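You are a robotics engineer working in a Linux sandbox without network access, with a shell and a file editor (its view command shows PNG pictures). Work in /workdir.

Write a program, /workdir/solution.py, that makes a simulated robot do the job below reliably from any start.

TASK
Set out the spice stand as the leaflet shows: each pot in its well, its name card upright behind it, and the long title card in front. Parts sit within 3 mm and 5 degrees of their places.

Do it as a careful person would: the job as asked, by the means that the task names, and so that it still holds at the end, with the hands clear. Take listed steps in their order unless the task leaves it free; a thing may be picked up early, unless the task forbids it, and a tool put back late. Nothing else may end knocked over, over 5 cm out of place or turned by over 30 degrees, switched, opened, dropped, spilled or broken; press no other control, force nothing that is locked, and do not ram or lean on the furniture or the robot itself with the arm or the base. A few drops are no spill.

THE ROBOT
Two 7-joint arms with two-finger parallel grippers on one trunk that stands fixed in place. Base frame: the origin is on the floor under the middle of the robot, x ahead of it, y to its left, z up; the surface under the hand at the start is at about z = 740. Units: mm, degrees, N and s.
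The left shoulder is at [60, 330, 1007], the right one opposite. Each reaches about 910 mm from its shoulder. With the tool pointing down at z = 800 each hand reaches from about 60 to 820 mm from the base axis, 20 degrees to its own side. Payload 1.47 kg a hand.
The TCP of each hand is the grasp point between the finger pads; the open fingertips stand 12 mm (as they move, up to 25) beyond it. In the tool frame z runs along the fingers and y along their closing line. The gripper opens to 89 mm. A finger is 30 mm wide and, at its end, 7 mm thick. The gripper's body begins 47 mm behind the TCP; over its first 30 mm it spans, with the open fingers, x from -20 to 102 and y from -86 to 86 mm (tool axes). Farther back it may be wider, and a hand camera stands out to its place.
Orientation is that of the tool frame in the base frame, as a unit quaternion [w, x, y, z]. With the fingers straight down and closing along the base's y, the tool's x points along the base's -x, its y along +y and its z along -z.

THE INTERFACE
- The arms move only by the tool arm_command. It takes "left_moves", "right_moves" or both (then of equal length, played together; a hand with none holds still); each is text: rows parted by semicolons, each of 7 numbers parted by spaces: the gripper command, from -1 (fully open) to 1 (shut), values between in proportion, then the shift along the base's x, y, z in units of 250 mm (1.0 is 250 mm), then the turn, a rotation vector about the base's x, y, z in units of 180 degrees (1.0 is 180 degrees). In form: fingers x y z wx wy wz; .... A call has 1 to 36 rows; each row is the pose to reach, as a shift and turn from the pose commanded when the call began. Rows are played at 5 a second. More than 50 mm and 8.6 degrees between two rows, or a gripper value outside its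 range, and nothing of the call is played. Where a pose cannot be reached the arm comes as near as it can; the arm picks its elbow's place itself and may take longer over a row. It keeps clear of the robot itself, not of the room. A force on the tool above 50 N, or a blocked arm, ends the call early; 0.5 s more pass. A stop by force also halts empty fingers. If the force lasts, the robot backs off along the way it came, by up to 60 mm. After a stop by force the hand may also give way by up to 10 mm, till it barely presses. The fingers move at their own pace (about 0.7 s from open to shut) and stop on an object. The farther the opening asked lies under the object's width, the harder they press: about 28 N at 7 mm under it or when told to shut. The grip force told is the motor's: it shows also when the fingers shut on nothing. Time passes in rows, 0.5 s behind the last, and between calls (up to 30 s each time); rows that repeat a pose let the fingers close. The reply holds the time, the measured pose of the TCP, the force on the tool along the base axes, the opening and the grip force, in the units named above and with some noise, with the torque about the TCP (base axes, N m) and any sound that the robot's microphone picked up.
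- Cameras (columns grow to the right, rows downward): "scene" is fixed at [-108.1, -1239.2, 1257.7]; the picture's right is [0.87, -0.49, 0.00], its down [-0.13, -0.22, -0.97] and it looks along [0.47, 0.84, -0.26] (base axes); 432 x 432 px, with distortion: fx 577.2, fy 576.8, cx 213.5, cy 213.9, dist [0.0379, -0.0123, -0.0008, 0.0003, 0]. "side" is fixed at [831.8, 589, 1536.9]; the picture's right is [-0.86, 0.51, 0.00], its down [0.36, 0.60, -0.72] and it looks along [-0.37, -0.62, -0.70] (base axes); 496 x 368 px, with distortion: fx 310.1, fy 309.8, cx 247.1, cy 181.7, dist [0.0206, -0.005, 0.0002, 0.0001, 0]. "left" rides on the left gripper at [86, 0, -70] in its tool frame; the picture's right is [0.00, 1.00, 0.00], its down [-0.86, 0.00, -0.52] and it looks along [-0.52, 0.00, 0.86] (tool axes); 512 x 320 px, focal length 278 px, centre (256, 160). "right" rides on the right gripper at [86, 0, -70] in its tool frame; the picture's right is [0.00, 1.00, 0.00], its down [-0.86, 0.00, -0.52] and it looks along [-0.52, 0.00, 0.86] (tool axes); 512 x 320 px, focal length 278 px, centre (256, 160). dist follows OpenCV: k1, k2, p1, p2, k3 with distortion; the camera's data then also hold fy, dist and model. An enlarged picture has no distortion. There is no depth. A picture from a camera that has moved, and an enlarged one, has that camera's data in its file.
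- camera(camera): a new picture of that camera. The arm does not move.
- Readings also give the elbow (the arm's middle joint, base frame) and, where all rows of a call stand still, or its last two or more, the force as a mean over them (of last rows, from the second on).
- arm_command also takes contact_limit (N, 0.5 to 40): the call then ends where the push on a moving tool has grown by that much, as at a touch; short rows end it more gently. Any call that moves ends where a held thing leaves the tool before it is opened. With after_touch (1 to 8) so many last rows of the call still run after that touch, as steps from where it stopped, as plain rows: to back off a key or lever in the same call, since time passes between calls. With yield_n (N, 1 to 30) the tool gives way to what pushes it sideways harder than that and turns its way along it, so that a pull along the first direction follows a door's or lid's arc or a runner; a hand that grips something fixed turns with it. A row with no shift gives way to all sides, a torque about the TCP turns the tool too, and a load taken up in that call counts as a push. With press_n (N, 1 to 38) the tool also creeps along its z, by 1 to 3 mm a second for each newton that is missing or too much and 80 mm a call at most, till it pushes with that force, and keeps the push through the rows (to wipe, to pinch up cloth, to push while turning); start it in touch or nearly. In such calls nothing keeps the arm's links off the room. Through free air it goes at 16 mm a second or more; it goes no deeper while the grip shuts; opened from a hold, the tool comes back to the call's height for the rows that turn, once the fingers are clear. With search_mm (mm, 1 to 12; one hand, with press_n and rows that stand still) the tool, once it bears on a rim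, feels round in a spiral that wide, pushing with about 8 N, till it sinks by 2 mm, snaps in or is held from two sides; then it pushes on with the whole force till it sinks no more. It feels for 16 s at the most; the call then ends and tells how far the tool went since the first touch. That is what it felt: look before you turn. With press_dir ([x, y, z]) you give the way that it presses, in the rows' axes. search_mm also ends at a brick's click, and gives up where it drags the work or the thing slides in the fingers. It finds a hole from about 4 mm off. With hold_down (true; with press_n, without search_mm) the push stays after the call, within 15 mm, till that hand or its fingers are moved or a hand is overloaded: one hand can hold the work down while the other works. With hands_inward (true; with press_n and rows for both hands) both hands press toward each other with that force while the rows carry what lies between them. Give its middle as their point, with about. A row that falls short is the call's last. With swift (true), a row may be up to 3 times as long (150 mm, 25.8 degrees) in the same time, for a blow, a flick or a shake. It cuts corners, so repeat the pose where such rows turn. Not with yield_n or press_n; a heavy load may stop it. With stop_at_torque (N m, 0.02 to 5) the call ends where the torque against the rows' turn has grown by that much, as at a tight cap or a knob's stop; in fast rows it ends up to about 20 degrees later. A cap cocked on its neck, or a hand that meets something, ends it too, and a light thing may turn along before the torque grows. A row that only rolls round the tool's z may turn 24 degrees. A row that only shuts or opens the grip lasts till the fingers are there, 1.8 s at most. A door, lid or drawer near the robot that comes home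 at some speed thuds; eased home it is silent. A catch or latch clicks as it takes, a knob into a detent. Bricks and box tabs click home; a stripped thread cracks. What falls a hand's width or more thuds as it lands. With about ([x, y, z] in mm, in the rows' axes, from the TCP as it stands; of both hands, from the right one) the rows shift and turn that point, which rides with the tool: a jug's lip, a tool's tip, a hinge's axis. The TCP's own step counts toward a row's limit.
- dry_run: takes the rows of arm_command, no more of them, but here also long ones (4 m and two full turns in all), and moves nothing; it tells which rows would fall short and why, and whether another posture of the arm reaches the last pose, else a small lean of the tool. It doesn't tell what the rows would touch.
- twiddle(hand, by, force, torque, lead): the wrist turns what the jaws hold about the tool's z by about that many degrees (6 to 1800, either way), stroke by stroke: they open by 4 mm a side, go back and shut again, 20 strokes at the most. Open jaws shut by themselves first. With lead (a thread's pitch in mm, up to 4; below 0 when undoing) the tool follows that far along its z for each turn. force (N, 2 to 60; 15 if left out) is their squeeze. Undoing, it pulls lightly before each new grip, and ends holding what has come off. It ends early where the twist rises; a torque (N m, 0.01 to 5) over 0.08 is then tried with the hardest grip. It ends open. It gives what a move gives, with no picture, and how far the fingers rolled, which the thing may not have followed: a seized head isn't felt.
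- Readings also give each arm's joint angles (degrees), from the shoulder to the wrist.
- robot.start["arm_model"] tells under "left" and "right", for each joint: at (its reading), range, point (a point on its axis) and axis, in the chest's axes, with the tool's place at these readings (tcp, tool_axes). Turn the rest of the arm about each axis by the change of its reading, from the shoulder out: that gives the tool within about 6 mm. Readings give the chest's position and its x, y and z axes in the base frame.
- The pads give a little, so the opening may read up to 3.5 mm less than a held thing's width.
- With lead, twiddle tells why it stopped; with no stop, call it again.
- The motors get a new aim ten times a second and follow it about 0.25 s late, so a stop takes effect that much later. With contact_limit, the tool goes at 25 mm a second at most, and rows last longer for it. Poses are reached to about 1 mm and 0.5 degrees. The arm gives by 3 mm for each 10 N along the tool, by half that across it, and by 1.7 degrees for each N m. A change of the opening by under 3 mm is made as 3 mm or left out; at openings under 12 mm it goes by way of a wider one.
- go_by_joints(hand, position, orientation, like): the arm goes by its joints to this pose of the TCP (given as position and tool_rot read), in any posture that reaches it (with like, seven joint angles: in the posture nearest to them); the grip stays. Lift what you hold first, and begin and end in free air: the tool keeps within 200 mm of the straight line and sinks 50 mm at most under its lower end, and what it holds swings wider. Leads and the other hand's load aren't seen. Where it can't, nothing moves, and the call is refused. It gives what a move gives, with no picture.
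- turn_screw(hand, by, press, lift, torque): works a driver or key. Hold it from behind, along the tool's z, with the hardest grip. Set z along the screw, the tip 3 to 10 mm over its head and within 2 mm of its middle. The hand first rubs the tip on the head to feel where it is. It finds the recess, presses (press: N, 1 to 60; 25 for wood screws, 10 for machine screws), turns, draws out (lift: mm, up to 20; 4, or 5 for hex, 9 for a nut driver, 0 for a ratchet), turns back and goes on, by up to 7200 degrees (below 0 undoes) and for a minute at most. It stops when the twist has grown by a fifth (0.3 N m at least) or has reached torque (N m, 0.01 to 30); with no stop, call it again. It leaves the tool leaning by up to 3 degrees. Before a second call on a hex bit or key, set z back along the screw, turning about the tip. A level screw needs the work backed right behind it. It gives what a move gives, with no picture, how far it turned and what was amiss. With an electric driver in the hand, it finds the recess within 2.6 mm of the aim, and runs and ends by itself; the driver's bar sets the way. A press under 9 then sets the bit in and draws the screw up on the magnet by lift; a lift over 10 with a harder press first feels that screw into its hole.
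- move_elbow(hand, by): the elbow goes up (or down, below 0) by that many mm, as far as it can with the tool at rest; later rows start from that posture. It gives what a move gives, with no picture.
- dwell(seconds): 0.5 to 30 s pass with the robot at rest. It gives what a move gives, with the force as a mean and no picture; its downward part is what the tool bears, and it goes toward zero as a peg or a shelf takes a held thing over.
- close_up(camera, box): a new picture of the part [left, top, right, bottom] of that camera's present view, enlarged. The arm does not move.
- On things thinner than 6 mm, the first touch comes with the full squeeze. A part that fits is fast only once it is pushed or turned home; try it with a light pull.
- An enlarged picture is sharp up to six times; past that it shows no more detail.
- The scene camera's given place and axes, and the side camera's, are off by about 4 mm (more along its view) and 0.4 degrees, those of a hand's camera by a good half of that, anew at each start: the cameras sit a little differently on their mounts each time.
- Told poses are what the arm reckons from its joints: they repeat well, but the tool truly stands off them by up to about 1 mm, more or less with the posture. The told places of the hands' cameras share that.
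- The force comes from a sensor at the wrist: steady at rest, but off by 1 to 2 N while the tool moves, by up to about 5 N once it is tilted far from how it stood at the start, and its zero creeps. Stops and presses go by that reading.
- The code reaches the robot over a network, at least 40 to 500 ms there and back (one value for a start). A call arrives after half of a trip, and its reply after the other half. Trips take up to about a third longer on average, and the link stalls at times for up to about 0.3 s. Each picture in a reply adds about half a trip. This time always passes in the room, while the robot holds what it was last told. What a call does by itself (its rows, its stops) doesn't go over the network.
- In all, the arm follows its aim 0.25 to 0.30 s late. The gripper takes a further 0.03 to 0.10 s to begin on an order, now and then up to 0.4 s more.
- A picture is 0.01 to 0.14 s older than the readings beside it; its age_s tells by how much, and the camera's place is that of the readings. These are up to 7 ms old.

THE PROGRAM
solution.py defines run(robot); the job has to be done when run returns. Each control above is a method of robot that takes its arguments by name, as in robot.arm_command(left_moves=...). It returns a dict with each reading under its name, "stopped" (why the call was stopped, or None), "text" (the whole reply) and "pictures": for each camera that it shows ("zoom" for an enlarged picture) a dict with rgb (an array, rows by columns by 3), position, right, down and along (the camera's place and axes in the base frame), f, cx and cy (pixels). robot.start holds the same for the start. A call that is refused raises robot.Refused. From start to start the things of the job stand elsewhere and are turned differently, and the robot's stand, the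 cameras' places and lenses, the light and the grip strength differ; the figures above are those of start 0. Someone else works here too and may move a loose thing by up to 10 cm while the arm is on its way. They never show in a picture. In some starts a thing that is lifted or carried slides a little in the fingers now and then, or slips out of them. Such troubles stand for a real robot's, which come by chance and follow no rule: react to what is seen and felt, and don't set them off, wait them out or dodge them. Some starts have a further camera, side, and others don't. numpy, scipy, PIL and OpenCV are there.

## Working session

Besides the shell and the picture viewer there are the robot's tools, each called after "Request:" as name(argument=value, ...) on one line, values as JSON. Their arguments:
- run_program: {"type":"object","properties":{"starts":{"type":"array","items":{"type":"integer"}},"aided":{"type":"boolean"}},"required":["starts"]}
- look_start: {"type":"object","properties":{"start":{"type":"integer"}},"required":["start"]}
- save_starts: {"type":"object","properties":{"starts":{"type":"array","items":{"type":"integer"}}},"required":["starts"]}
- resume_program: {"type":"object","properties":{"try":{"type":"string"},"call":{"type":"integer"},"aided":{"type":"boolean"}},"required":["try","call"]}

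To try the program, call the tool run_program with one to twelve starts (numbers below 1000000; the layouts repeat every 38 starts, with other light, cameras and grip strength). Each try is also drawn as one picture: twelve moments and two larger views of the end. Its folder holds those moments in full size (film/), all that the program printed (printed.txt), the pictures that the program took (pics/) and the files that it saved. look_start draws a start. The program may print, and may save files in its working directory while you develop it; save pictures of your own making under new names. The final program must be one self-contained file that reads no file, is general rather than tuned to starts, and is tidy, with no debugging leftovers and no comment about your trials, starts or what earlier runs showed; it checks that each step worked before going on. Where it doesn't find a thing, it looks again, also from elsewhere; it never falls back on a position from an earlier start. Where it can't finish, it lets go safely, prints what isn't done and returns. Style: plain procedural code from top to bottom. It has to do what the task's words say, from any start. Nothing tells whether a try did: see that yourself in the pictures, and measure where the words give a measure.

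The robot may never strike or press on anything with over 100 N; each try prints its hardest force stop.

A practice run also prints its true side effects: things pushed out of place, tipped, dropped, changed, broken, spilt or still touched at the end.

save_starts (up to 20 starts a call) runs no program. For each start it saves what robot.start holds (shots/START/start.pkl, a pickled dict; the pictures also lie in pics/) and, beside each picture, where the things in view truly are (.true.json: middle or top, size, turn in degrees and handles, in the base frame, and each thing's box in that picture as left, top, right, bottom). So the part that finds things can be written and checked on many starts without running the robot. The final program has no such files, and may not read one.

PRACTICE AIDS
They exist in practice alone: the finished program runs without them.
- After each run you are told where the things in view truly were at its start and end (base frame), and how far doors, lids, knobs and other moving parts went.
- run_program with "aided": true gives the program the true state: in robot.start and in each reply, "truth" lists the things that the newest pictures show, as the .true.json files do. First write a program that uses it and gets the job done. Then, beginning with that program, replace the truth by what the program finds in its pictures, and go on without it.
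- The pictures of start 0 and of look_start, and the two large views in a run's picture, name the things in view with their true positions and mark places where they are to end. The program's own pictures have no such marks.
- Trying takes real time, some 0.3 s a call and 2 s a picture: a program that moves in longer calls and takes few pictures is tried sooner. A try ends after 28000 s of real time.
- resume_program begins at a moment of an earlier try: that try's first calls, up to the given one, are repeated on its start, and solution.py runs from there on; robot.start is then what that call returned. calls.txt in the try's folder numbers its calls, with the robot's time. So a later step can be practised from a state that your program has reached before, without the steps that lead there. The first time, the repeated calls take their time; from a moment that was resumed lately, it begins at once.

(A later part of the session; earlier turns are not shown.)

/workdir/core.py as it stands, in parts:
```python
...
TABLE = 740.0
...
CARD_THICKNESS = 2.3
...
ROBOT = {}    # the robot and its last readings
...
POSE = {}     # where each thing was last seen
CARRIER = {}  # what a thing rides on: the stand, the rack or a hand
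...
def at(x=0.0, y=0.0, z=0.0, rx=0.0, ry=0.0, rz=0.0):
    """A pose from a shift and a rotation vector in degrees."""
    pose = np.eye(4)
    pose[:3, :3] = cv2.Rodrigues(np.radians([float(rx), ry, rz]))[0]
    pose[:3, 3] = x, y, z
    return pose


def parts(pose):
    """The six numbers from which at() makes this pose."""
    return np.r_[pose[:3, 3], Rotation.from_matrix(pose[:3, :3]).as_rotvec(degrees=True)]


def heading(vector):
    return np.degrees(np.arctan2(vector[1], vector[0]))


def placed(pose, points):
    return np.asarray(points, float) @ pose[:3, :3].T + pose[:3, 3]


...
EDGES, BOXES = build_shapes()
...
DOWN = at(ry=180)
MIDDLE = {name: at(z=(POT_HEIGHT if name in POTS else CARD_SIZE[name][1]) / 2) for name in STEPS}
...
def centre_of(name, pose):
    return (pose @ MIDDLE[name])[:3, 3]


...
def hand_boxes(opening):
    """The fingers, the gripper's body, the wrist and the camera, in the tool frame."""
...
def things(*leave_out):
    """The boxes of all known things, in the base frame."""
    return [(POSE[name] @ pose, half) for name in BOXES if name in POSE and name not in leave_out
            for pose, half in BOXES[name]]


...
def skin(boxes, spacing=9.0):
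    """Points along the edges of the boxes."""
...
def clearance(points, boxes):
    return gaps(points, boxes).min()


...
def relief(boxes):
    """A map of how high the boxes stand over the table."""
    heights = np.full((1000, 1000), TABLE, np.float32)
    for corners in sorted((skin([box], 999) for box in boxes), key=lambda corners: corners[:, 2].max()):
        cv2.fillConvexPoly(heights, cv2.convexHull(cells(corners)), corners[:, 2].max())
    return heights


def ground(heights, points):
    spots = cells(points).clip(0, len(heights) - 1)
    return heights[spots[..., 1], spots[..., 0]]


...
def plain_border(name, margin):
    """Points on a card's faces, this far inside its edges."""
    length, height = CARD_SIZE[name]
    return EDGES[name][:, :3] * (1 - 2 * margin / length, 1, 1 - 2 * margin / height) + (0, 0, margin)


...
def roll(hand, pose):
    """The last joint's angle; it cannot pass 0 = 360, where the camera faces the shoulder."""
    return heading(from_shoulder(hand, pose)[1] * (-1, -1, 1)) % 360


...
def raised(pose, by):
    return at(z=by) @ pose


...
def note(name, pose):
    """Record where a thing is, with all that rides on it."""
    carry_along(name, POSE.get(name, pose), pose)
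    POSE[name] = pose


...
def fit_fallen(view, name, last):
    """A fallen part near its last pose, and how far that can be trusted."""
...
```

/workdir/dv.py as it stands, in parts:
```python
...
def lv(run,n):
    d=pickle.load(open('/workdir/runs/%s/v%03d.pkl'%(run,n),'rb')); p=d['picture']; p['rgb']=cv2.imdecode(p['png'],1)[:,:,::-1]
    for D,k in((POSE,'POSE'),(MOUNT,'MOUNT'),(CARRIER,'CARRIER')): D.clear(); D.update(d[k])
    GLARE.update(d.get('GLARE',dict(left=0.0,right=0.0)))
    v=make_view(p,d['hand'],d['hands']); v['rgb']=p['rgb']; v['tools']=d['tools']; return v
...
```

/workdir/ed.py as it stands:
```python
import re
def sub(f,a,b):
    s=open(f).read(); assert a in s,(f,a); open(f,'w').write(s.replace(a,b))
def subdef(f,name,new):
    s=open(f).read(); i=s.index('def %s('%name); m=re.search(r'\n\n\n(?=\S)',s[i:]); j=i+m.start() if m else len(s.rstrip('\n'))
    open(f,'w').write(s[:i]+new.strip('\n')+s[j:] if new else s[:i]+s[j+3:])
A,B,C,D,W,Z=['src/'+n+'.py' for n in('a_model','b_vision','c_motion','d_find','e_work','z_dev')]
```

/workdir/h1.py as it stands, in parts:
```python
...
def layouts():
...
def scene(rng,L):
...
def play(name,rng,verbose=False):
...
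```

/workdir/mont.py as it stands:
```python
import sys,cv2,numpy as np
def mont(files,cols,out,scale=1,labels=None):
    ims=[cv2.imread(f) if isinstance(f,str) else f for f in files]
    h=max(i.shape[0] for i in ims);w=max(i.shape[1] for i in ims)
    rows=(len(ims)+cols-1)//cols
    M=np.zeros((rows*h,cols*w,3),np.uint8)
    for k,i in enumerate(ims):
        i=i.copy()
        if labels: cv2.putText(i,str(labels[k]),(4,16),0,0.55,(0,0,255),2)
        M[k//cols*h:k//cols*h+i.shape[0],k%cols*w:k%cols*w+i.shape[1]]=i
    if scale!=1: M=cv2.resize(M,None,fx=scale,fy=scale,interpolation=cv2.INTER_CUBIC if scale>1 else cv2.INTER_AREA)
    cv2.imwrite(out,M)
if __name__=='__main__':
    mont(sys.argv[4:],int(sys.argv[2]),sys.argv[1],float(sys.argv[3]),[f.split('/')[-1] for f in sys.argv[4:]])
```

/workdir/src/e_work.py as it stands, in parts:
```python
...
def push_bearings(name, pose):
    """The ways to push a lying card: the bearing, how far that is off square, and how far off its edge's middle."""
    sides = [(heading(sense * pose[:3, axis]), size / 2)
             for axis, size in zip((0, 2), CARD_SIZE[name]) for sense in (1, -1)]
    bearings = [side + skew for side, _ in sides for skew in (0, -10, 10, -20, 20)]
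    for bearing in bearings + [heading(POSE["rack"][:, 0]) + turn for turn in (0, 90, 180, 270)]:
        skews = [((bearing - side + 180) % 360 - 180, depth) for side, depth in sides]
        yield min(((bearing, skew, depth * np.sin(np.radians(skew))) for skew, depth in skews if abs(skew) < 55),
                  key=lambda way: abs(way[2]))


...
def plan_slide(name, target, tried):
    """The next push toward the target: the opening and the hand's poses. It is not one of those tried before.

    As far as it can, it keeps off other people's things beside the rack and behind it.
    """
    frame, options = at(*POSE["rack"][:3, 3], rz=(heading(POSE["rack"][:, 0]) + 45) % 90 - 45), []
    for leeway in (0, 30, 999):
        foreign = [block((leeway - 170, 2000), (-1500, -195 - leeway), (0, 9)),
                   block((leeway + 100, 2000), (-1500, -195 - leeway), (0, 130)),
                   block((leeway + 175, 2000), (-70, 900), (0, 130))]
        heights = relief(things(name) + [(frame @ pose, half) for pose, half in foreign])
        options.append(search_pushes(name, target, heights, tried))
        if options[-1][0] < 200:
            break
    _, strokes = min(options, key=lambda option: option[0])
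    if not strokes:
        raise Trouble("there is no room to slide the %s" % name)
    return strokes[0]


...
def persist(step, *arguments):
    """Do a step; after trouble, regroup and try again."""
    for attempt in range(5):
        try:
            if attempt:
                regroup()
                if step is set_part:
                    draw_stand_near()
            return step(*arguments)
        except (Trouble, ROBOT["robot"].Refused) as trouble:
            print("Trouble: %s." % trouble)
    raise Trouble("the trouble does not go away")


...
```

```bash
cd /workdir; for r in 073_start1003 073_start1007 073_start400 073_start427; do echo == $r; grep -E "DROP |LANDED|SLIDE|EDGE|FACEGRIP|Trouble|RECOVERED|PUTDOWN" runs/$r/log.txt | cut -c1-175 | head -24; done
```

```text
== 073_start1003
Trouble: the oregano pot slipped out of the fingers.
 437.1 PUTDOWN oregano pot
 498.2 PUTDOWN oregano pot
 584.8 DROP paprika card [ 763. -351.  870.]
 586.5 LANDED TRUE [725.0, -354.0, 760.0] 102
Trouble: the paprika card was let fall.
 651.0 EDGE 247.7
 651.0 SLIDE paprika card [ 726. -353.  761.] tilt 101 top -178 op 16 [ 718. -310.  776.] [ 0. -0. -1.] roll 269 by [  2. -74.]
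 690.5 SLIDE paprika card [ 725. -415.  741.] tilt 89 top -178 op 0 [ 774. -420.  765.] [ 0.07 -0.01 -1.  ] roll 279 by [-298.  -10.]
 728.5 SLIDE paprika card [ 497. -421.  740.] tilt 89 top -175 op 16 [ 551. -424.  764.] [ 0.  0. -1.] roll 25 by [-153.  -40.]
 759.4 SLIDE paprika card [ 347. -443.  740.] tilt 90 top 172 op 16 [ 354. -398.  764.] [ 0. -0. -1.] roll 284 by [   7. -242.]
 790.5 LASTSLIDE paprika card [ 354. -681.  758.] turn 1 to [ 253. -681.  758.]
 829.4 FACEGRIP [ 220. -680.  740.] [ 1.   -0.   -0.01] [0.   1.   0.01] in card [-0.  0. 68.] [ 0. -0. -1.] seat 2
 869.1 RECOVERED paprika card right
 914.9 DROP turmeric card [ 750. -197.  879.]
 916.7 LANDED TRUE [712.0, -199.0, 760.0] 79
Trouble: the turmeric card was let fall.
 970.5 SLIDE turmeric card [ 713. -199.  759.] tilt 78 top -178 op 0 [ 719. -157.  776.] [-0. -0. -1.] roll 166 by [   6. -214.]
1008.8 SLIDE turmeric card [ 713. -208.  760.] tilt 78 top -178 op 16 [ 726. -164.  784.] [ 0. -0. -1.] roll 257 by [   6. -221.]
1046.2 SLIDE turmeric card [ 713. -208.  760.] tilt 78 top -178 op 16 [ 726. -164.  784.] [-0.  0. -1.] roll 77 by [   6. -221.]
1092.2 SLIDE turmeric card [ 718. -411.  747.] tilt 92 top -170 op 0 [ 768. -409.  765.] [ 0.03 -0.   -1.  ] roll 286 by [-349.  -60.]
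Trouble: there is no room to slide the turmeric card.
Trouble: there is no room to slide the turmeric card.
Trouble: there is no room to slide the turmeric card.
== 073_start1007
 203.0 DROP salt card [ 633. -204.  847.]
 204.4 LANDED TRUE [599.0, -244.0, 760.0] 90
Trouble: the salt card was let fall.
 269.9 EDGE 196.9
 269.9 SLIDE salt card [ 600. -245.  759.] tilt 89 top -91 op 0 [ 601. -192.  776.] [ 0. -0. -1.] roll 333 by [-15. -72.]
 303.3 SLIDE salt card [ 593. -265.  753.] tilt 89 top -95 op 16 [ 591. -213.  776.] [-0. -0. -1.] roll 252 by [ -6. -67.]
 333.7 SLIDE salt card [ 587. -314.  744.] tilt 88 top -95 op 16 [ 633. -312.  764.] [-0. -0. -1.] roll 183 by [-213.  -18.]
Trouble: there is no room to slide the salt card.
Trouble: there is no room to slide the salt card.
Trouble: there is no room to slide the salt card.
Trouble: there is no room to slide the salt card.
 703.2 DROP paprika card [ 693. -195.  879.]
 704.6 LANDED TRUE [693.0, -195.0, 785.0] 0
Trouble: the paprika card was let fall.
 742.5 FACEGRIP [ 694. -200.  819.] [ 0.01  0.18 -0.98] [0.06 0.98 0.18] in card [ 6.  0. 69.] [-0.17 -0.   -0.98] seat 7
 768.0 RECOVERED paprika card right
Trouble: there is no room to slide the salt card.
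Trouble: there is no room to slide the salt card.
Trouble: there is no room to slide the salt card.
Trouble: there is no room to slide the salt card.
Trouble: there is no room to slide the salt card.
== 073_start400
 278.1 DROP sumac card [ 677. -229.  804.]
 279.6 LANDED TRUE [679.0, -228.0, 785.0] 4
Trouble: the sumac card was let fall.
 319.2 RECOVERED sumac card rack
 517.9 DROP turmeric card [ 733. -127.  827.]
 519.4 LANDED TRUE [677.0, -77.0, 747.0] 90
Trouble: the turmeric card was let fall.
 613.5 EDGE 246.3
 613.5 SLIDE turmeric card [676. -74. 745.] tilt 89 top 136 op 0 [622. -89. 764.] [ 0. -0. -1.] roll 253 by [46.  6.]
 659.2 SLIDE turmeric card [703. -68. 740.] tilt 90 top 123 op 16 [747. -50. 767.] [ 0.14  0.06 -0.99] roll 345 by [-39.  -5.]
 688.5 SLIDE turmeric card [676. -79. 741.] tilt 89 top 116 op 0 [725. -76. 765.] [ 0.03  0.01 -1.  ] roll 76 by [-240.  -30.]
Trouble: there is no room to slide the turmeric card.
 761.4 SLIDE turmeric card [ 489. -102.  740.] tilt 90 top 84 op 16 [444. -91. 764.] [ 0. -0. -1.] roll 312 by [17. -5.]
 790.0 SLIDE turmeric card [ 501. -106.  740.] tilt 90 top 78 op 16 [531. -59. 764.] [ 0.  0. -1.] roll 38 by [-141. -355.]
Trouble: there is no room to slide the turmeric card.
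 870.3 SLIDE turmeric card [ 371. -397.  741.] tilt 89 top 48 op 16 [ 363. -339.  764.] [ 0. -0. -1.] roll 278 by [  37. -296.]
 902.7 SLIDE turmeric card [ 339. -615.  740.] tilt 90 top -48 op 16 [ 313. -563.  764.] [-0.  0. -1.] roll 154 by [ 27. -69.]
 932.7 LASTSLIDE turmeric card [ 363. -675.  758.] turn 114 to [ 358. -675.  758.]
 966.2 LASTSLIDE turmeric card [ 359. -677.  758.] turn 8 to [ 252. -677.  758.]
 995.9 FACEGRIP [ 219. -670.  742.] [ 1.    0.   -0.01] [-0.    1.   -0.02] in card [-0. -0. 68.] [ 0.  0. -1.] seat 1
1037.8 RECOVERED turmeric card right
== 073_start427
 197.1 DROP salt card [ 611. -379.  851.]
 198.9 LANDED TRUE [648.0, -379.0, 760.0] 79
Trouble: the salt card was let fall.
 267.8 EDGE 196.7
 267.8 SLIDE salt card [ 650. -383.  757.] tilt 79 top -1 op 0 [ 651. -342.  776.] [-0.  0. -1.] roll 179 by [  -4. -130.]
 307.0 SLIDE salt card [ 645. -503.  748.] tilt 91 top -7 op 0 [ 696. -506.  771.] [-0. -0. -1.] roll 283 by [-39.   1.]
 346.3 SLIDE salt card [ 642. -504.  740.] tilt 89 top -3 op 0 [ 694. -508.  764.] [ 0. -0. -1.] roll 292 by [-324.  -38.]
 389.8 SLIDE salt card [ 329. -542.  741.] tilt 89 top 6 op 16 [ 336. -493.  764.] [-0. -0. -1.] roll 287 by [ -37. -154.]
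 421.9 LASTSLIDE salt card [ 292. -687.  758.] turn 166 to [ 287. -687.  758.]
 461.8 LASTSLIDE salt card [ 288. -659.  758.] turn 40 to [ 283. -659.  758.]
 492.9 LASTSLIDE salt card [ 285. -657.  758.] turn 7 to [ 202. -657.  758.]
 521.1 FACEGRIP [ 164. -637.  740.] [ 0.94 -0.34 -0.  ] [-0.34 -0.94 -0.  ] in card [15.  0. 74.] [-0.34 -0.   -0.94] seat 0
 557.0 RECOVERED salt card right
 883.3 DROP title card [ 516. -272.  803.]
 884.9 LANDED TRUE [491.0, -273.0, 757.0] 90
Trouble: the title card was let fall.
 913.5 SLIDE title card [ 491. -272.  757.] tilt 89 top -177 op 16 [ 491. -178.  785.] [-0. -0. -1.] roll 249 by [  -7. -270.]
 979.4 SLIDE title card [ 489. -283.  751.] tilt 90 top -178 op 0 [ 473. -192.  764.] [-0. -0. -1.] roll 163 by [  0. -18.]
1010.7 SLIDE title card [ 493. -297.  753.] tilt 91 top -177 op 16 [ 475. -204.  776.] [ 0. -0. -1.] roll 256 by [  2. -46.]
1048.9 SLIDE title card [ 495. -340.  754.] tilt 88 top -178 op 16 [ 502. -244.  779.] [-0. -0. -1.] roll 250 by [ -31. -212.]
Trouble: there is no room to slide the title card.
1122.3 SLIDE title card [ 495. -350.  753.] tilt 90 top -176 op 16 [ 493. -256.  776.] [-0. -0. -1.] roll 260 by [  -0. -186.]
1169.6 SLIDE title card [ 492. -532.  750.] tilt 89 top -179 op 0 [ 533. -521.  773.] [ 0. -0. -1.] roll 312 by [-89. -33.]
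1212.5 SLIDE title card [ 475. -532.  744.] tilt 91 top -171 op 16 [ 515. -531.  764.] [-0.  0. -1.] roll 203 by [-186.    0.]
```

```bash
cd /workdir && grep -n -B7 -m1 "no room" runs/073_start1003/log.txt | cut -c1-175;  grep -n -B5 -m1 "no room" runs/073_start1007/log.txt | cut -c1-175; grep -n -B4 "no room" runs/073_start427/log.txt | cut -c1-175;  grep -n -B12 "fell short" runs/073_start38/log.txt | cut -c1-175
```

```text
703-1136.8   fit v82 turmeric card [606.9 -33.5 757.   -0.   -0.  -95.3] q 0.00
704-1136.8   fit v82 turmeric card [ 755.7 -206.8  752.     0.     0.   -88.4] q 0.00
705-1136.8   fit v82 turmeric card [ 757.8 -278.8  752.     0.     0.   -88.4] q 0.00
706-1136.8   fit v82 turmeric card [ 759.8 -350.7  752.     0.     0.   -88.4] q 0.00
707-1136.8   fit v82 turmeric card [ 677.8 -281.   752.     0.     0.   -88.4] q 0.00
708-1136.8   fit v82 turmeric card [ 679.9 -353.   752.     0.     0.   -88.4] q 0.00
709-1136.8 TUMBLED v82 turmeric card [ 448. -458.  740.] tilt 90 top -167 q 0.97 True TRUE [447.0, -459.0, 741.0] 90
710:Trouble: there is no room to slide the turmeric card.
208- 361.5 TUMBLED v31 salt card [ 381. -328.  738.] tilt 90 top -84 q 0.96 True TRUE [379.0, -330.0, 741.0] 90
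209- 368.4   mv r [ 347. -348.  887.] e [-0.4 -0.5 -0.1] 0.1 sl 455 roll 38 w 88.8 F [-0. -0.  1.] j [-14 -42   6]  
210- 368.4   fit v32 salt card [660.7 176.4 783.   -0.   -0.  -94.9] q 0.00
211- 368.4   fit v32 salt card [ 630.1 -245.9  752.    -0.    -0.   -92.9] q 0.00
212- 368.4 TUMBLED v32 salt card [ 381. -329.  740.] tilt 90 top -85 q 0.97 True TRUE [379.0, -330.0, 741.0] 90
213:Trouble: there is no room to slide the salt card.
650-1089.7   mv r [ 484. -313.  900.] e [ 0.2  0.3 -0. ] 0.3 sl 286 roll 278 w 88.3 F [-1.  1. -1.] j [-25  -6  33]  
651-1089.7   fit v89 title card [495.6 -94.2 746.    0.    0.  -85.9] q 0.00
652-1089.7   fit v89 title card [ 525.8 -364.2  751.7    0.6   -1.3  -91.4] q 0.63
653-1089.7 TUMBLED v89 title card [ 495. -350.  753.] tilt 90 top -176 q 0.92 True TRUE [495.0, -350.0, 753.0] 90
654:Trouble: there is no room to slide the title card.
684-1136.2   mv r [581.  75. 844.] e [-0.2  0.1  0. ] 0.2 sl 55 roll 235 w 2.5 F [1. 0. 0.] j [ 69  59 -55]  
685-1139.2   mv r [581.  75. 826.] e [-0.6 -0.2 -0.2] 0.2 sl 57 roll 235 w 2.5 F [1. 0. 0.] j [ 69  60 -54]  
686-1139.2   lower short 0.2
687-1140.9   mv r [581.  75. 826.] e [0. 0. 0.] 0.0 sl 57 roll 235 w 12.9 F [1. 0. 0.] j [ 69  60 -54]  
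688-1143.4   mv r [581.  75. 826.] e [ 0.1  0.  -0.1] 0.0 sl 57 roll 235 w 3.9 F [ 1. -0.  0.] j [ 69  60 -54]  
689-1145.1   mv r [581.  75. 826.] e [0. 0. 0.] 0.0 sl 57 roll 235 w 12.9 F [1. 0. 0.] j [ 69  60 -54]  
690-1146.6   mv r [581.  75. 854.] e [-0.3  0.1 -0.2] 0.0 sl 54 roll 235 w 12.9 F [ 1.  0. -0.] j [ 69  59 -56]  
691-1148.7   mv r [581.  75. 894.] e [ 0.2 -0.2 -0.5] 0.0 sl 46 roll 235 w 12.9 F [1. 0. 0.] j [ 68  56 -56]  
692-1148.7   fit v78 stand [589.9   2.1 740.    0.    0.  -86.7] q 0.91
693-1148.7   fit v78 paprika card [581.3  75.5 757.   -0.1   0.1 -86.8] q 0.79
694-1148.7 SITS v78 paprika card right [ 0.3 -0.3 -0.  -0.1  0.  -0.1] TRUE tilt 0
695-1148.7 PART turmeric card
696:Trouble: the left arm was stopped: it fell short.
```

```bash
cd /workdir && grep -A9 "SLIDE turmeric" runs/073_start1003/log.txt | grep -v -E "park|fit v" | head -30 | cut -c1-200; grep -A9 "SLIDE title" runs/073_start427/log.txt | grep -E "SLIDE|lower|touch|contact|stop" | cut -c1-200; cat h1.py
```

```text
 970.5 SLIDE turmeric card [ 713. -199.  759.] tilt 78 top -178 op 0 [ 719. -157.  776.] [-0. -0. -1.] roll 166 by [   6. -214.]
 982.0   mv r [ 719. -157.  862.] e [-0.1 -0.2  0.4] 0.2 sl 35 roll 166 w 0.0 F [-0.  0. -0.] j [16 50 -1]  
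 984.1   mv r [ 718. -157.  827.] e [-0.2  0.2 -0.2] 0.1 sl 40 roll 166 w 0.0 F [-0.  0.  0.] j [16 51 -1]  
 988.1   mv r [ 719. -157.  772.] e [ 0.1 -0.   0.3] 0.1 sl 43 roll 166 w 0.0 F [0. 0. 0.] j [15 56 -1]  
 988.1   lower short -0.3
 990.3   mv r [ 719. -170.  778.] e [   0.1 -200.4   -1.3] 0.2 sl 46 roll 168 w 0.0 F [-1. -0.  2.] j [14 54 -1] stopped in row 7 (right hand): the force on the tool changed by as much as was asked; t
 991.4   mv r [ 719. -168.  779.] e [-0.3 -0.1  1.4] 0.1 sl 46 roll 167 w 0.0 F [-0. -0. -0.] j [15 54 -1]  
 993.8   mv r [ 719. -168.  849.] e [-0.1  0.2  1.3] 0.1 sl 39 roll 167 w 0.0 F [0. 0. 0.] j [14 49 -1]  
--
1008.8 SLIDE turmeric card [ 713. -208.  760.] tilt 78 top -178 op 16 [ 726. -164.  784.] [ 0. -0. -1.] roll 257 by [   6. -221.]
1022.4   mv r [ 726. -164.  861.] e [ 0.  -0.2  1.4] 0.2 sl 30 roll 257 w 15.5 F [ 0. -0. -0.] j [ 8 52 12]  
1024.2   mv r [ 726. -164.  834.] e [ 0.  -0.1  0.4] 0.3 sl 34 roll 257 w 15.5 F [0. 0. 0.] j [ 8 53 12]  
1027.3   mv r [ 726. -164.  797.] e [ -0.2  -0.4 -16.7] 0.2 sl 37 roll 257 w 15.5 F [0. 0. 0.] j [ 7 56 12] stopped in row 11 (right hand): the force on the tool changed by as much as was asked; the c
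1027.3   lower short 16.7
1029.7   mv r [ 726. -164.  867.] e [ 0.4  0.6 -0.2] 0.1 sl 29 roll 257 w 15.5 F [0. 0. 0.] j [ 8 52 12]  
1038.0   mv r [ 694. -242.  909.] e [-0.3 -0.2 -0.2] 0.3 sl 105 roll 55 w 88.4 F [-0.  0.  0.] j [ 20  31 -19]  
--
1046.2 SLIDE turmeric card [ 713. -208.  760.] tilt 78 top -178 op 16 [ 726. -164.  784.] [-0.  0. -1.] roll 77 by [   6. -221.]
1056.0   mv r [ 726. -163.  839.] e [-0.5 -0.1 -0.2] 0.4 sl 34 roll 77 w 16.0 F [0. 1. 0.] j [ 24  53 -18]  
1057.7   mv r [ 726. -164.  835.] e [ 0.1 -0.4 -0.2] 0.3 sl 32 roll 77 w 16.0 F [0. 0. 0.] j [ 24  54 -18]  
1061.8   mv r [ 726. -164.  781.] e [ 0.3 -0.3 -0.2] 0.3 sl 37 roll 77 w 16.0 F [-0.  0.  0.] j [ 24  58 -17]  
1061.8   lower short 0.2
1073.2   mv r [ 732. -385.  785.] e [ 0.1  0.3 -0.3] 0.2 sl 50 roll 96 w 16.0 F [0. 0. 0.] j [  7  54 -18]  
1074.3   mv r [ 732. -382.  788.] e [-0.1 -0.2 -0.4] 0.2 sl 49 roll 96 w 16.0 F [ 0.  0. -0.] j [  7  54 -18]  
1076.7   mv r [ 732. -382.  858.] e [-0.  -0.3 -0.2] 0.2 sl 42 roll 96 w 16.0 F [-0.  0.  0.] j [  7  49 -19]  
--
1092.2 SLIDE turmeric card [ 718. -411.  747.] tilt 92 top -170 op 0 [ 768. -409.  765.] [ 0.03 -0.   -1.  ] roll 286 by [-349.  -60.]
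1099.7   mv r [ 768. -410.  815.] e [-0.4 -0.1  0.2] 0.2 sl 18 roll 286 w 0.0 F [0. 0. 0.] j [-12  61  12]  
1103.5   mv r [ 768. -409.  766.] e [-0.2  0.2 -5.3] 0.3 sl 19 roll 286 w 0.0 F [-0.  0.  1.] j [-12  64  11] stopped in row 15 (right hand): the force on the tool changed by as much as was asked; the
1103.5   lower short 5.3
 913.5 SLIDE title card [ 491. -272.  757.] tilt 89 top -177 op 16 [ 491. -178.  785.] [-0. -0. -1.] roll 249 by [  -7. -270.]
 937.4   mv r [ 492. -178.  784.] e [ 0.2  0.5 -2.9] 0.2 sl 266 roll 249 w 16.1 F [-1.  0.  0.] j [-15  19  34] stopped in row 15 (right hand): the force on the tool changed by as much as was asked; t
 937.4   lower short 2.9
 979.4 SLIDE title card [ 489. -283.  751.] tilt 90 top -178 op 0 [ 473. -192.  764.] [-0. -0. -1.] roll 163 by [  0. -18.]
 996.3   mv r [ 473. -192.  764.] e [ 0.2 -0.2 -4. ] 0.2 sl 289 roll 163 w 0.0 F [-1.  0. -0.] j [-14  18  31] stopped in row 15 (right hand): the force on the tool changed by as much as was asked; th
 996.3   lower short 4.0
1010.7 SLIDE title card [ 493. -297.  753.] tilt 91 top -177 op 16 [ 475. -204.  776.] [ 0. -0. -1.] roll 256 by [  2. -46.]
1032.8   mv r [ 475. -203.  776.] e [ 0.9  0.6 -3.9] 0.3 sl 290 roll 255 w 16.3 F [-0.  0.  0.] j [-22  17  38] stopped in row 15 (right hand): the force on the tool changed by as much as was asked; t
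1032.8   lower short 3.9
1048.9 SLIDE title card [ 495. -340.  754.] tilt 88 top -178 op 16 [ 502. -244.  779.] [-0. -0. -1.] roll 250 by [ -31. -212.]
1076.2   mv r [ 502. -244.  777.] e [ 0.1  0.2 -1.7] 0.2 sl 273 roll 250 w 15.6 F [-0.  0. -0.] j [-24  19  34] stopped in row 16 (right hand): the force on the tool changed by as much as was asked; t
1076.2   lower short 1.7
1078.1   mv r [ 501. -252.  779.] e [206.3   0.3   0.3] 0.4 sl 275 roll 251 w 15.6 F [-0.  0. -1.] j [-25  18  34] stopped in row 6 (right hand): the force on the tool changed by as much as was asked;
1122.3 SLIDE title card [ 495. -350.  753.] tilt 90 top -176 op 16 [ 493. -256.  776.] [-0. -0. -1.] roll 260 by [  -0. -186.]
1142.0   mv r [ 493. -256.  777.] e [-0.   0.4 -4.9] 0.4 sl 283 roll 260 w 16.3 F [-0.  0.  0.] j [-12  15  21] stopped in row 15 (right hand): the force on the tool changed by as much as was asked; t
1142.0   lower short 4.9
1169.6 SLIDE title card [ 492. -532.  750.] tilt 89 top -179 op 0 [ 533. -521.  773.] [ 0. -0. -1.] roll 312 by [-89. -33.]
1192.2   lower short 0.2
1212.5 SLIDE title card [ 475. -532.  744.] tilt 91 top -171 op 16 [ 515. -531.  764.] [-0.  0. -1.] roll 203 by [-186.    0.]
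1229.0   mv r [ 514. -530.  765.] e [-0.2 -0.1 -4.8] 0.1 sl 227 roll 203 w 16.3 F [-0.  0. -1.] j [-55  28  31] stopped in row 15 (right hand): the force on the tool changed by as much as was asked; t
1229.0   lower short 4.8
1248.7 SLIDE title card [ 294. -533.  741.] tilt 88 top -179 op 16 [ 301. -440.  764.] [-0. -0. -1.] roll 294 by [  -0. -158.]
1272.3   mv r [ 302. -440.  765.] e [ 0.3  0.3 -4.9] 0.2 sl 459 roll 294 w 15.6 F [-0.  0. -0.] j [-34 -11  11] stopped in row 15 (right hand): the force on the tool changed by as much as was asked; t
1272.3   lower short 4.9
1287.1 LASTSLIDE title card [ 292. -689.  763.] turn 0 to [ 199. -689.  763.]
1304.4   mv r [ 292. -689.  763.] e [-0.1 -0.2 -3.9] 0.1 sl 297 roll 147 w 43.9 F [ 0.  1. -1.] j [-57  14   0] stopped in row 15 (right hand): the force on the tool changed by as much as was asked; t
1304.4   lower short 3.9
1389.0 SLIDE title card [ 403. -484.  741.] tilt 89 top 7 op 16 [ 443. -482.  764.] [-0.  0. -1.] roll 201 by [-74.   0.]
1409.7   mv r [ 443. -482.  765.] e [ 0.2 -0.3 -4.7] 0.3 sl 312 roll 201 w 15.6 F [ 0.  1. -2.] j [-27  12   6] stopped in row 15 (right hand): the force on the tool changed by as much as was asked; t
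1409.7   lower short 4.7
1426.8 SLIDE title card [ 336. -483.  741.] tilt 91 top 0 op 16 [ 353. -389.  764.] [-0. -0. -1.] roll 271 by [ -37. -211.]
1448.8   mv r [ 354. -390.  765.] e [-0.   1.4 -4.8] 0.1 sl 425 roll 271 w 16.3 F [ 0.  0. -0.] j [  5  -5 -17] stopped in row 15 (right hand): the force on the tool changed by as much as was asked; t
1448.8   lower short 4.8
1472.7 LASTSLIDE title card [ 325. -686.  763.] turn -159 to [ 320. -686.  763.]
1490.1   mv r [ 325. -686.  764.] e [-0.2 -0.2 -4.4] 0.3 sl 280 roll 163 w 43.9 F [ 0.  1. -0.] j [-45  17  -8] stopped in row 15 (right hand): the force on the tool changed by as much as was asked; t
1490.1   lower short 4.4
1521.5 LASTSLIDE title card [ 322. -687.  763.] turn -7 to [ 199. -687.  763.]
1536.5   mv r [ 322. -687.  764.] e [-0.2  0.7 -4.2] 0.2 sl 281 roll 136 w 43.9 F [ 0.  1. -1.] j [-64  17  10] stopped in row 15 (right hand): the force on the tool changed by as much as was asked; t
1536.5   lower short 4.2
"""offline: random landings, planner iterated with a crude settle model"""
from dv import *
from scipy.optimize import linprog
import os,random
FAR=int(os.environ.get("FAR",0))
def layouts():
    L={}
    for r in sorted(glob.glob('runs/06[0-3]_start*')):
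        s=int(r.split('start')[1])%38
        f=sorted(glob.glob(r+'/v0[12]*.pkl'))
        if not f: continue
        d=pickle.load(open(f[-1],'rb'))
        if all(k in d['POSE'] for k in ('stand','rack','pot board')): L[s]={k:d['POSE'][k] for k in ('stand','rack','pot board')}
    return L
def height(pts,name):
    h=np.full(len(pts),TABLE)
    for P,half in things(name):
        l=(np.c_[pts,np.full(len(pts),P[2,3])]-P[:3,3])@P[:3,:3]
        ins=(np.abs(l[:,:2])<half[:2]).all(1); h[ins]=np.maximum(h[ins],P[2,3]+half[2])
    return h
def settle(name,x,y,yaw):
    Lh,Hh=CARD_SIZE[name]
    uv=np.array(list(itertools.product(np.linspace(-Lh/2,Lh/2,int(Lh/2)),np.linspace(-Hh/2,Hh/2,int(Hh/2)))))
    g=np.zeros(2)
    for _ in range(2):
        w=uv/np.sqrt(1+g**2)
        pts=placed(at(x,y,rz=yaw),np.c_[w,0*w[:,0]])[:,:2]; h=height(pts,name)
        if h.max()>TABLE+(25 if not FAR else 83) or any(clearance(np.c_[pts,np.full(len(pts),POSE[c][2,3]+20)],[(POSE[c]@BOXES[c][0][0],BOXES[c][0][1])])<0.5 for c in CARDS if c in POSE and c!=name): return None
        r=linprog([1,0,0],-np.c_[np.ones(len(w)),w],-h,bounds=[(None,None)]*3)
        z,g=r.x[0],r.x[1:]
    if norm(g)>0.7: return None
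    ex=np.array([1,0,g[0]]); n=np.array([-g[0],-g[1],1]); ex/=norm(ex); n/=norm(n); ez=np.cross(n,ex)
    P=np.eye(4); P[:3,:3]=np.c_[ex,np.cross(ez,ex),ez]; P[:3,3]=n*1.15
    return at(x,y,z,rz=yaw)@P@inv(MIDDLE[name])
def scene(rng,L):
    s=rng.choice(list(L)); POSE.clear(); CARRIER.clear(); POSE.update(L[s])
    k=rng.choice(7,p=[.155]*6+[.07]); name=CARDS[k]; order=list(rng.permutation(6))+[6]
    for n in STEPS[:STEPS.index(name)]: POSE[n]=POSE['stand']@SEAT[n]; CARRIER[n]='stand'
    for j in range(k+1,7): POSE[CARDS[j]]=POSE['rack']@RACK_SEAT[CARDS[order[j]]]; CARRIER[CARDS[j]]='rack'
    own=POSE['rack']@RACK_SEAT[CARDS[order[k]]]
    while True:
        to=(POSE['stand']@SEAT[name]-own)[:2,3]; dist=norm(to); to/=dist
        xy=own[:2,3]+to*(rng.exponential(30) if not FAR else rng.uniform(0.2,1.05)*dist)+rng.normal(0,12,2)+own[:2,1]*rng.normal(0,30)
        yaw=heading(own[:,0])+180*rng.integers(2)+(rng.normal(0,15) if rng.uniform()<0.7 else rng.uniform(0,180))
        P=settle(name,*xy,yaw)
        if P is not None: break
    POSE[name]=P; return s,name
def play(name,rng,verbose=False):
    ROBOT['edge']=190.; tp=np.array([290,OPEN_SIDE,TABLE]); track=[POSE[name]]; tried=[]
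    for i in range(12):
        if norm(centre_of(name,POSE[name])-tp+(40,0,0))<75: return 'ok',track
        if i==0 or centre_of(name,POSE[name])[2]>TABLE+25:
            if centre_of(name,POSE[name])[2]>TABLE+25 and plan_face_grip(name): return 'face',track
        t=time.time()
        try: op,start,end=plan_slide(name,tp,tried)
        except Trouble: return 'noroom',track
        tried.append(start); TT.append(time.time()-t)
        way=(end-start)[:3,3]; l=norm(way); way/=l
        P=at(*way*(l-4))@POSE[name]; c=centre_of(name,P); yaw=heading(P[:,0])
        skew=(heading(way)-yaw+45)%90-45
        if verbose: print(' op %d'%op,start[:3,3].round(),start[:3,2],'roll %d skew %d'%(roll('right',start),skew),end[:3,3].round(),'%.1f s'%TT[-1])
        for t in range(60):
            k=1-t/60
            c2=c-(1-k)*way*l*0.3
            Q=settle(name,*(c2[:2]+rng.normal(0,1.5,2)),yaw+skew*k*min(1,l/40)*rng.uniform(0.6,1)+rng.normal(0,2))
            if Q is not None and centre_of(name,Q)[2]<c[2]+3+t/5: break
        if Q is None: return 'model',track
        POSE[name]=Q; track.append(Q)
    return 'loop',track
TT=[]
def sketch(name,track):
    im=np.full((480,500,3),255,np.uint8); f=lambda p:np.c_[(350-p[:,1])/2.2,(950-p[:,0])/1.7*1.7/2.2].astype(np.int32)
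    for P,h in things(name): cv2.polylines(im,[cv2.convexHull(f(skin([(P,h)],999)))],True,(120,120,120))
    for i,P in enumerate(track): cv2.polylines(im,[cv2.convexHull(f(placed(P,skin(BOXES[name],999))))],True,(0,0,255) if i==0 else (200,0,0))
    return im[:400]
if __name__=='__main__':
    L=layouts(); a,b=int(sys.argv[1]),int(sys.argv[2]); res=[]; ims=[]; lab=[]; t0=time.time(); ns=[]
    for seed in range(a,b):
        rng=np.random.default_rng(seed); s,name=scene(rng,L)
        t1=time.time(); r,track=play(name,rng,b-a==1); print(seed,name,r,len(track)-1,'%.0f s'%(time.time()-t1),placed(inv(POSE['rack']),centre_of(name,track[0])).round(),placed(inv(POSE['stand']),centre_of(name,track[0])).round(),flush=True); res.append(r); ns.append(len(track)-1)
        if r not in('ok','face') or b-a==1 or len(track)>8: ims.append(sketch(name,track)); lab.append('%d %s %s %d'%(seed,name[:4],r,len(track)-1))
    from collections import Counter
    print(len(L),Counter(res),'strokes',Counter(n for n,r in zip(ns,res) if r=='ok'),'%.0f s'%(time.time()-t0)); print(lab,'plan time mean %.1f max %.1f'%(np.mean(TT),max(TT)))
    if ims: mont(ims[:12],4,'/workdir/v/h%s.png'%(sys.argv[3] if len(sys.argv)>3 else ''),1,lab[:12])
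```

```bash
cd /workdir && grep -B3 "^1008.8 SLIDE" runs/073_start1003/log.txt | cut -c1-100; cat > o16.py <<'E'
from dv import *
import re
L=open('runs/073_start1003/log.txt').read(); n=int(re.findall(r'TUMBLED v(\d+)',L.split('1008.8 SLIDE')[0])[-1])
v=lv('073_start1003',n); name='turmeric card'
pose,q=fit_fallen(v,name,at(713,-208,760)@at(rz=90)@at(rx=78)@inv(MIDDLE[name])); POSE[name]=pose; print(parts(pose@MIDDLE[name]),q)
op,s,e=plan_slide(name,np.array([338,-700,740]),[])
print(op,s,roll('right',s))
for rz in range(0,360,1):
    p=at(726,-164,797,rz=rz)@DOWN
    if abs(roll('right',p)-257)<0.5: break
print(rz,p[:3,0])
for k,b in enumerate(hand_boxes(16)):
    pts=placed(p,skin([b],2)); print(k,[(t,round(clearance(pts,[(POSE[t]@P,h) for P,h in BOXES[t]]),1)) for t in POSE if clearance(pts,[(POSE[t]@P,h) for P,h in BOXES[t]])<12])
E
python3 o16.py
```

```text
1008.8   fit v75 turmeric card [ 677.9 -280.7  752.1   -5.8    5.4  -88.3] q 0.09
1008.8   fit v75 turmeric card [ 680.  -352.6  752.    -5.4    5.1  -88.3] q 0.01
1008.8 TUMBLED v75 turmeric card [ 713. -208.  760.] tilt 78 top -178 q 0.98 True TRUE [713.0, -209.
1008.8 SLIDE turmeric card [ 713. -208.  760.] tilt 78 top -178 op 16 [ 726. -164.  784.] [ 0. -0. -
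[ 713.17 -208.01  760.28   61.68  -59.69  -72.82] 0.9758189916610718
16 [[  -0.03    1.      0.    725.88]
 [   1.      0.03   -0.   -164.03]
 [  -0.      0.     -1.    784.4 ]
 [   0.      0.      0.      1.  ]] 257.64103040647046
271 [-0.02  1.   -0.  ]
0 [('turmeric card', np.float64(11.4))]
1 [('stand', np.float64(8.1))]
2 []
3 []
4 [('rack', np.float64(9.8))]
5 []
6 []
7 []
8 [('sumac card', np.float64(5.5))]
9 []
10 [('pepper card', np.float64(9.3))]
```

```bash
cd /workdir && cat > p29.py <<'E'
from ed import *
sub(W,'''    frame, options = at(*POSE["rack"][:3, 3], rz=(heading(POSE["rack"][:, 0]) + 45) % 90 - 45), []
''','''    border = placed(POSE[name], plain_border(name, 3) * (1, 0, 1))
    sunk = np.percentile(ground(relief(things(name)), border) - border[:, 2], 70) + CARD_THICKNESS / 2
    POSE[name] = raised(POSE[name], np.clip(sunk, 0, 5))
    frame, options = at(*POSE["rack"][:3, 3], rz=(heading(POSE["rack"][:, 0]) + 45) % 90 - 45), []
''')
sub('h1.py','''        t=time.time()
        try: op,start,end=plan_slide(name,tp,tried)
        except Trouble: return 'noroom',track
''','''        t=time.time(); true=POSE[name]
        for rep in range(3):
            POSE[name]=at(*rng.normal(0,(0.8,0.8,1.0))+(0,0,-0.5))@true@MIDDLE[name]@at(0,0,0,*rng.normal(0,0.8,3))@inv(MIDDLE[name])
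            try: op,start,end=plan_slide(name,tp,tried); break
            except Trouble: print('   (no room)')
        else: return 'noroom',track
        POSE[name]=true
''')
E
python3 p29.py; (timeout 420 python3 h1.py 0 40 a > h_a.txt 2>&1 &); FAR=1 timeout 420 python3 h1.py 200 240 b > h_b.txt 2>&1; sleep 3; for f in h_a.txt h_b.txt; do awk '{print $1,$2,$4,$5,$6}' $f | tr '\n' ';'; echo; done
```

```text
0 pepper ok 5 5;1 title ok 3 8;2 pepper ok 4 4;3 pepper ok 4 6;4 paprika ok 3 4;5 oregano ok 4 7;6 sumac ok 4 3;7 oregano ok 4 2;8 title ok 3 5;9 pepper ok 6 26;Traceback (most call last): ;File "/workdir/h1.py", 84, in <module>;t1=time.time(); r,track=play(name,rng,b-a==1); s'%(time.time()-t1),placed(inv(POSE['rack']),centre_of(name,track[0])).round(),placed(inv(POSE['stand']),centre_of(name,track[0])).round(),flush=True); res.append(r); ns.append(len(track)-1);~~~~^^^^^^^^^^^^^^^^^    ;File "/workdir/h1.py", 57, in play;try: op,start,end=plan_slide(name,tp,tried);   ;~~~~~~~~~~^^^^^^^^^^^^^^^    ;File "<string>", 290, in plan_slide;File "<string>", 268, in search_pushes;File "<string>", 241, in pushes;File "<string>", 194, in push_bearings;ValueError: min() argument is empty;
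200 turmeric ok 3 2;201 paprika ok 3 1;202 sumac ok 5 14;203 sumac ok 4 9;204 oregano ok 3 3;205 pepper ok 4 3;206 sumac ok 4 3;207 paprika ok 4 8;208 turmeric ok 7 24;209 paprika ok 3 4;210 turmeric model 0 2;211 sumac ok 5 3;212 pepper ok 4 5;(no room)   ;(no room)   ;(no room)   ;213 turmeric noroom 1 0;214 sumac ok 4 3;215 salt face 0 1;216 turmeric ok 5 6;217 turmeric ok 4 4;218 paprika model 1 5;219 pepper ok 9 208;220 pepper ok 3 2;221 pepper ok 3 2;222 turmeric ok 4 2;223 sumac ok 6 7;(no room)   ;(no room)   ;(no room)   ;224 pepper noroom 2 93;225 sumac ok 3 2;
```

```bash
cd /workdir && cat > p30.py <<'E'
from ed import *
sub(W,'''        yield min(((bearing, skew, depth * np.sin(np.radians(skew))) for skew, depth in skews if abs(skew) < 55),
                  key=lambda way: abs(way[2]))
''','''        ways = [(bearing, skew, depth * np.sin(np.radians(skew))) for skew, depth in skews if abs(skew) < 55]
        yield from sorted(ways, key=lambda way: abs(way[2]))[:1]
''')
sub(W,'''        except (Trouble, ROBOT["robot"].Refused) as trouble:
            print("Trouble: %s." % trouble)''','''        except (Trouble, ROBOT["robot"].Refused, ValueError) as trouble:
            print("Trouble: %s." % trouble)''')
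E
python3 p30.py; (timeout 300 python3 h1.py 10 50 a > h_a.txt 2>&1 &); FAR=1 python3 h1.py 213 214 b;  cp v/hb.png v/hb1.png; FAR=1 python3 h1.py 224 225 b; python3 h1.py 113 114 c; python3 h1.py 117 118 d; python3 h1.py 40 41 e; python3 -c "
import cv2
from mont import mont
mont([cv2.imread('v/h%s.png'%t)[:,:500] for t in ('b1','b','c','d','e')],3,'v/a.png',1,list('12345'))"; awk '{print $1,$2,$4,$5,$6}' h_a.txt | tr '\n' ';'
```

```text
 op 0 [ 711. -196.  788.] [ 0.  0. -1.] roll 68 skew 15 [ 686. -192.  788.] 0.1 s
   (no room)
   (no room)
   (no room)
213 turmeric card noroom 1 0 s [-109.  -14.   23.] [148.  39.  23.]
38 Counter({'noroom': 1}) strokes Counter() 0 s
['213 turm noroom 1'] plan time mean 0.1 max 0.1
 op 0 [735. 104. 770.] [ 0.37  0.24 -0.9 ] roll 141 skew -26 [730.  52. 770.] 92.8 s
 op 16 [773.  21. 770.] [ 0.38  0.19 -0.91] roll 170 skew 19 [749.  14. 770.] 2.5 s
   (no room)
   (no room)
   (no room)
224 pepper card noroom 2 96 s [-196.   24.    1.] [ 55. 158.   1.]
38 Counter({'noroom': 1}) strokes Counter() 96 s
['224 pepp noroom 2'] plan time mean 47.6 max 92.8
 op 16 [ 723. -135.  784.] [ 0. -0. -1.] roll 263 skew 7 [ 717. -103.  784.] 3.4 s
 op 0 [678. -71. 776.] [-0. -0. -1.] roll 234 skew -19 [696. -75. 776.] 13.7 s
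 op 0 [696. -67. 774.] [ 0. -0. -1.] roll 252 skew 2 [714. -65. 774.] 15.8 s
 op 0 [711. -60. 778.] [-0. -0. -1.] roll 237 skew -10 [729. -63. 778.] 15.1 s
 op 16 [721. -47. 778.] [ 0.05  0.02 -1.  ] roll 317 skew -19 [738. -53. 778.] 18.1 s
 op 0 [815. -69. 774.] [ 0.41  0.14 -0.9 ] roll 245 skew 0 [769. -65. 774.] 41.7 s
 op 0 [696. -68. 764.] [-0.  0. -1.] roll 72 skew 9 [714. -66. 764.] 5.3 s
 op 0 [793. -54. 767.] [ 0.34  0.13 -0.93] roll 254 skew 6 [775. -55. 767.] 11.4 s
 op 0 [778. -52. 767.] [ 0.27  0.1  -0.96] roll 254 skew 1 [753. -55. 767.] 8.7 s
 op 0 [ 716. -108.  776.] [-0. -0. -1.] roll 162 skew 0 [716. -90. 776.] 0.5 s
   (no room)
 op 0 [679. -69. 764.] [-0.  0. -1.] roll 77 skew 11 [697. -65. 764.] 10.5 s
 op 0 [775. -40. 767.] [ 0.29  0.12 -0.95] roll 267 skew 19 [758. -46. 767.] 9.2 s
113 salt card loop 12 154 s [-114.   49.   17.] [145. 127.  17.]
38 Counter({'loop': 1}) strokes Counter() 154 s
['113 salt loop 12'] plan time mean 12.8 max 41.7
 op 0 [ 690. -227.  788.] [-0. -0. -1.] roll 246 skew 0 [ 666. -221.  788.] 0.9 s
 op 0 [ 567. -212.  788.] [ 0. -0. -1.] roll 262 skew 22 [ 725. -198.  788.] 32.3 s
 op 16 [ 757. -154.  765.] [ 0.05  0.01 -1.  ] roll 258 skew 0 [ 758. -172.  765.] 23.7 s
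 op 0 [ 765. -174.  778.] [ 0.07  0.02 -1.  ] roll 171 skew 0 [ 782. -415.  778.] 36.7 s
 op 0 [ 837. -455.  767.] [ 0.37 -0.06 -0.93] roll 284 skew 0 [ 457. -490.  767.] 5.8 s
 op 16 [ 426. -439.  764.] [-0. -0. -1.] roll 272 skew -20 [ 367. -674.  764.] 2.0 s
 op 16 [ 411. -727.  764.] [-0.  0. -1.] roll 218 skew 0 [ 338. -715.  764.] 0.1 s
117 pepper card ok 7 102 s [-103.  -13.   24.] [152.  69.  24.]
38 Counter({'ok': 1}) strokes Counter({7: 1}) 102 s
['117 pepp ok 7'] plan time mean 14.5 max 36.7
 op 0 [599. -42. 788.] [ 0. -0. -1.] roll 244 skew 0 [617. -41. 788.] 1.0 s
   (no room)
   (no room)
   (no room)
40 turmeric card noroom 1 2 s [-98.  17.  23.] [144.  55.  23.]
38 Counter({'noroom': 1}) strokes Counter() 2 s
['40 turm noroom 1'] plan time mean 1.0 max 1.0
10 pepper ok 3 3;11 paprika ok 4 15;12 title ok 3 10;13 oregano ok 4 4;14 sumac ok 4 3;15 oregano ok 5 10;16 sumac ok 3 1;17 pepper ok 8 51;18 turmeric ok 3 3;19 oregano ok 3 1;20 sumac ok 3 2;21 paprika ok 3 2;22 pepper ok 5 7;23 turmeric ok 3 2;24 sumac ok 6 26;25 salt ok 3 1;26 pepper ok 3 2;27 sumac ok 6 11;28 oregano ok 4 3;29 paprika ok 5 7;30 sumac ok 7 99;31 salt ok 3 1;32 paprika ok 3 2;33 paprika ok 4 4;34 oregano ok 3 3;35 sumac ok 4 15;36 sumac ok 4 3;37 turmeric ok 3 1;38 pepper ok 4 2;39 paprika ok 3 1;(no room)   ;(no room)   ;(no room)   ;40 turmeric noroom 1 1;
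```

View /workdir/v/a.png

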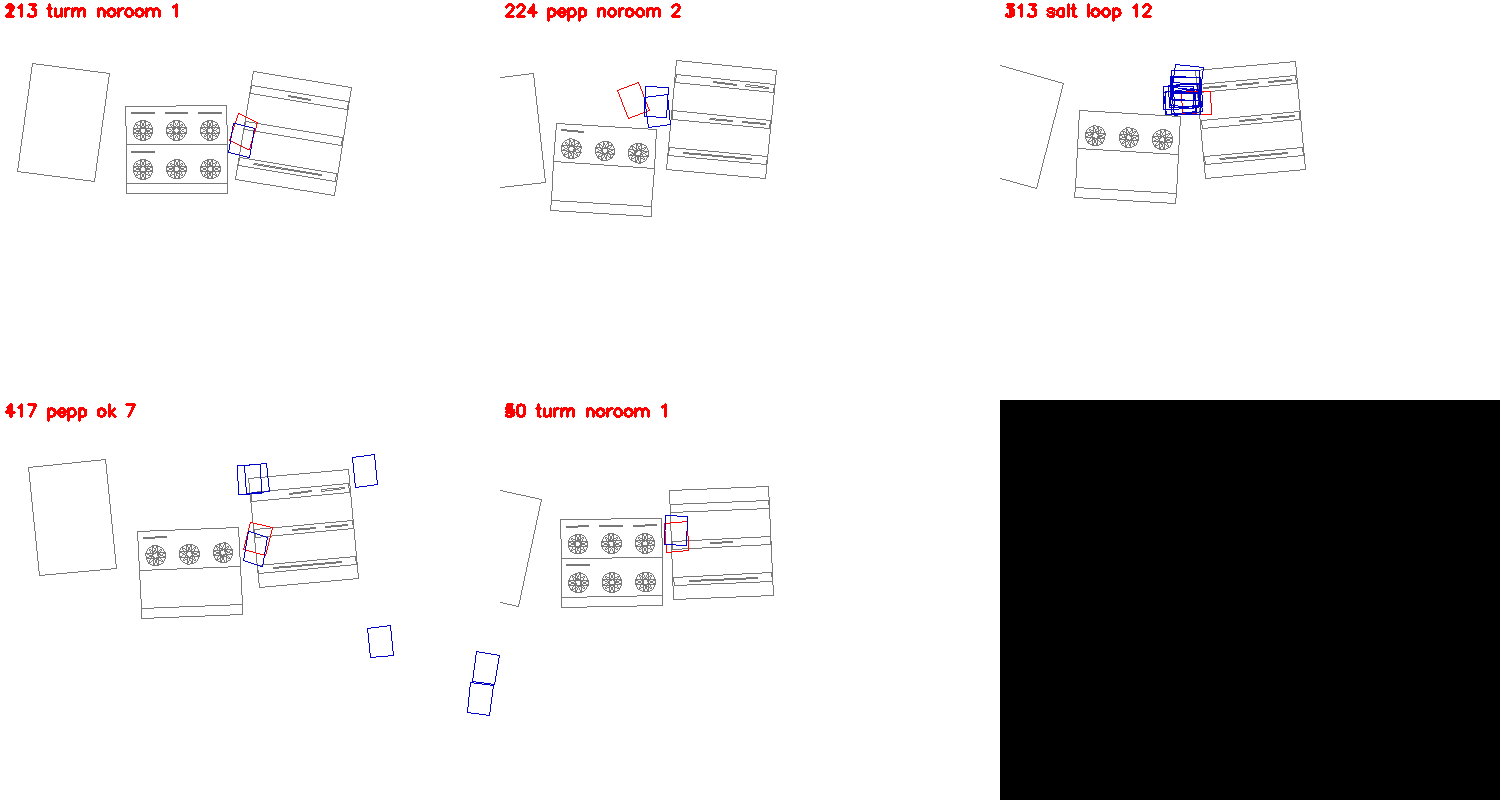

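```bash
cd /workdir && pkill -f h1.py; cat > h2.py <<'E'
import h1
from h1 import *
L=layouts()
for seed in map(int,sys.argv[1:]):
    h1.FAR=int(seed>=200)
    rng=np.random.default_rng(seed); s,name=scene(rng,L)
    on=centre_of(name,POSE[name])[2]>TABLE+12
    if on: CARRIER[name]='rack'
    note('rack',at(y=-38)@POSE['rack']); CARRIER.pop(name,None)
    t=time.time(); r,track=play(name,rng); print(seed,on,r,len(track)-1,'%.0f s'%(time.time()-t),flush=True)
E
(timeout 500 python3 h2.py 213 224 219 30 > h_a.txt 2>&1 &); timeout 500 python3 h2.py 113 117 40 17 208; cat h_a.txt
```

```text
113 True ok 4 4 s
117 True ok 5 7 s
40 True ok 6 10 s
17 True model 3 55 s
208 True ok 4 5 s
213 True ok 4 4 s
```

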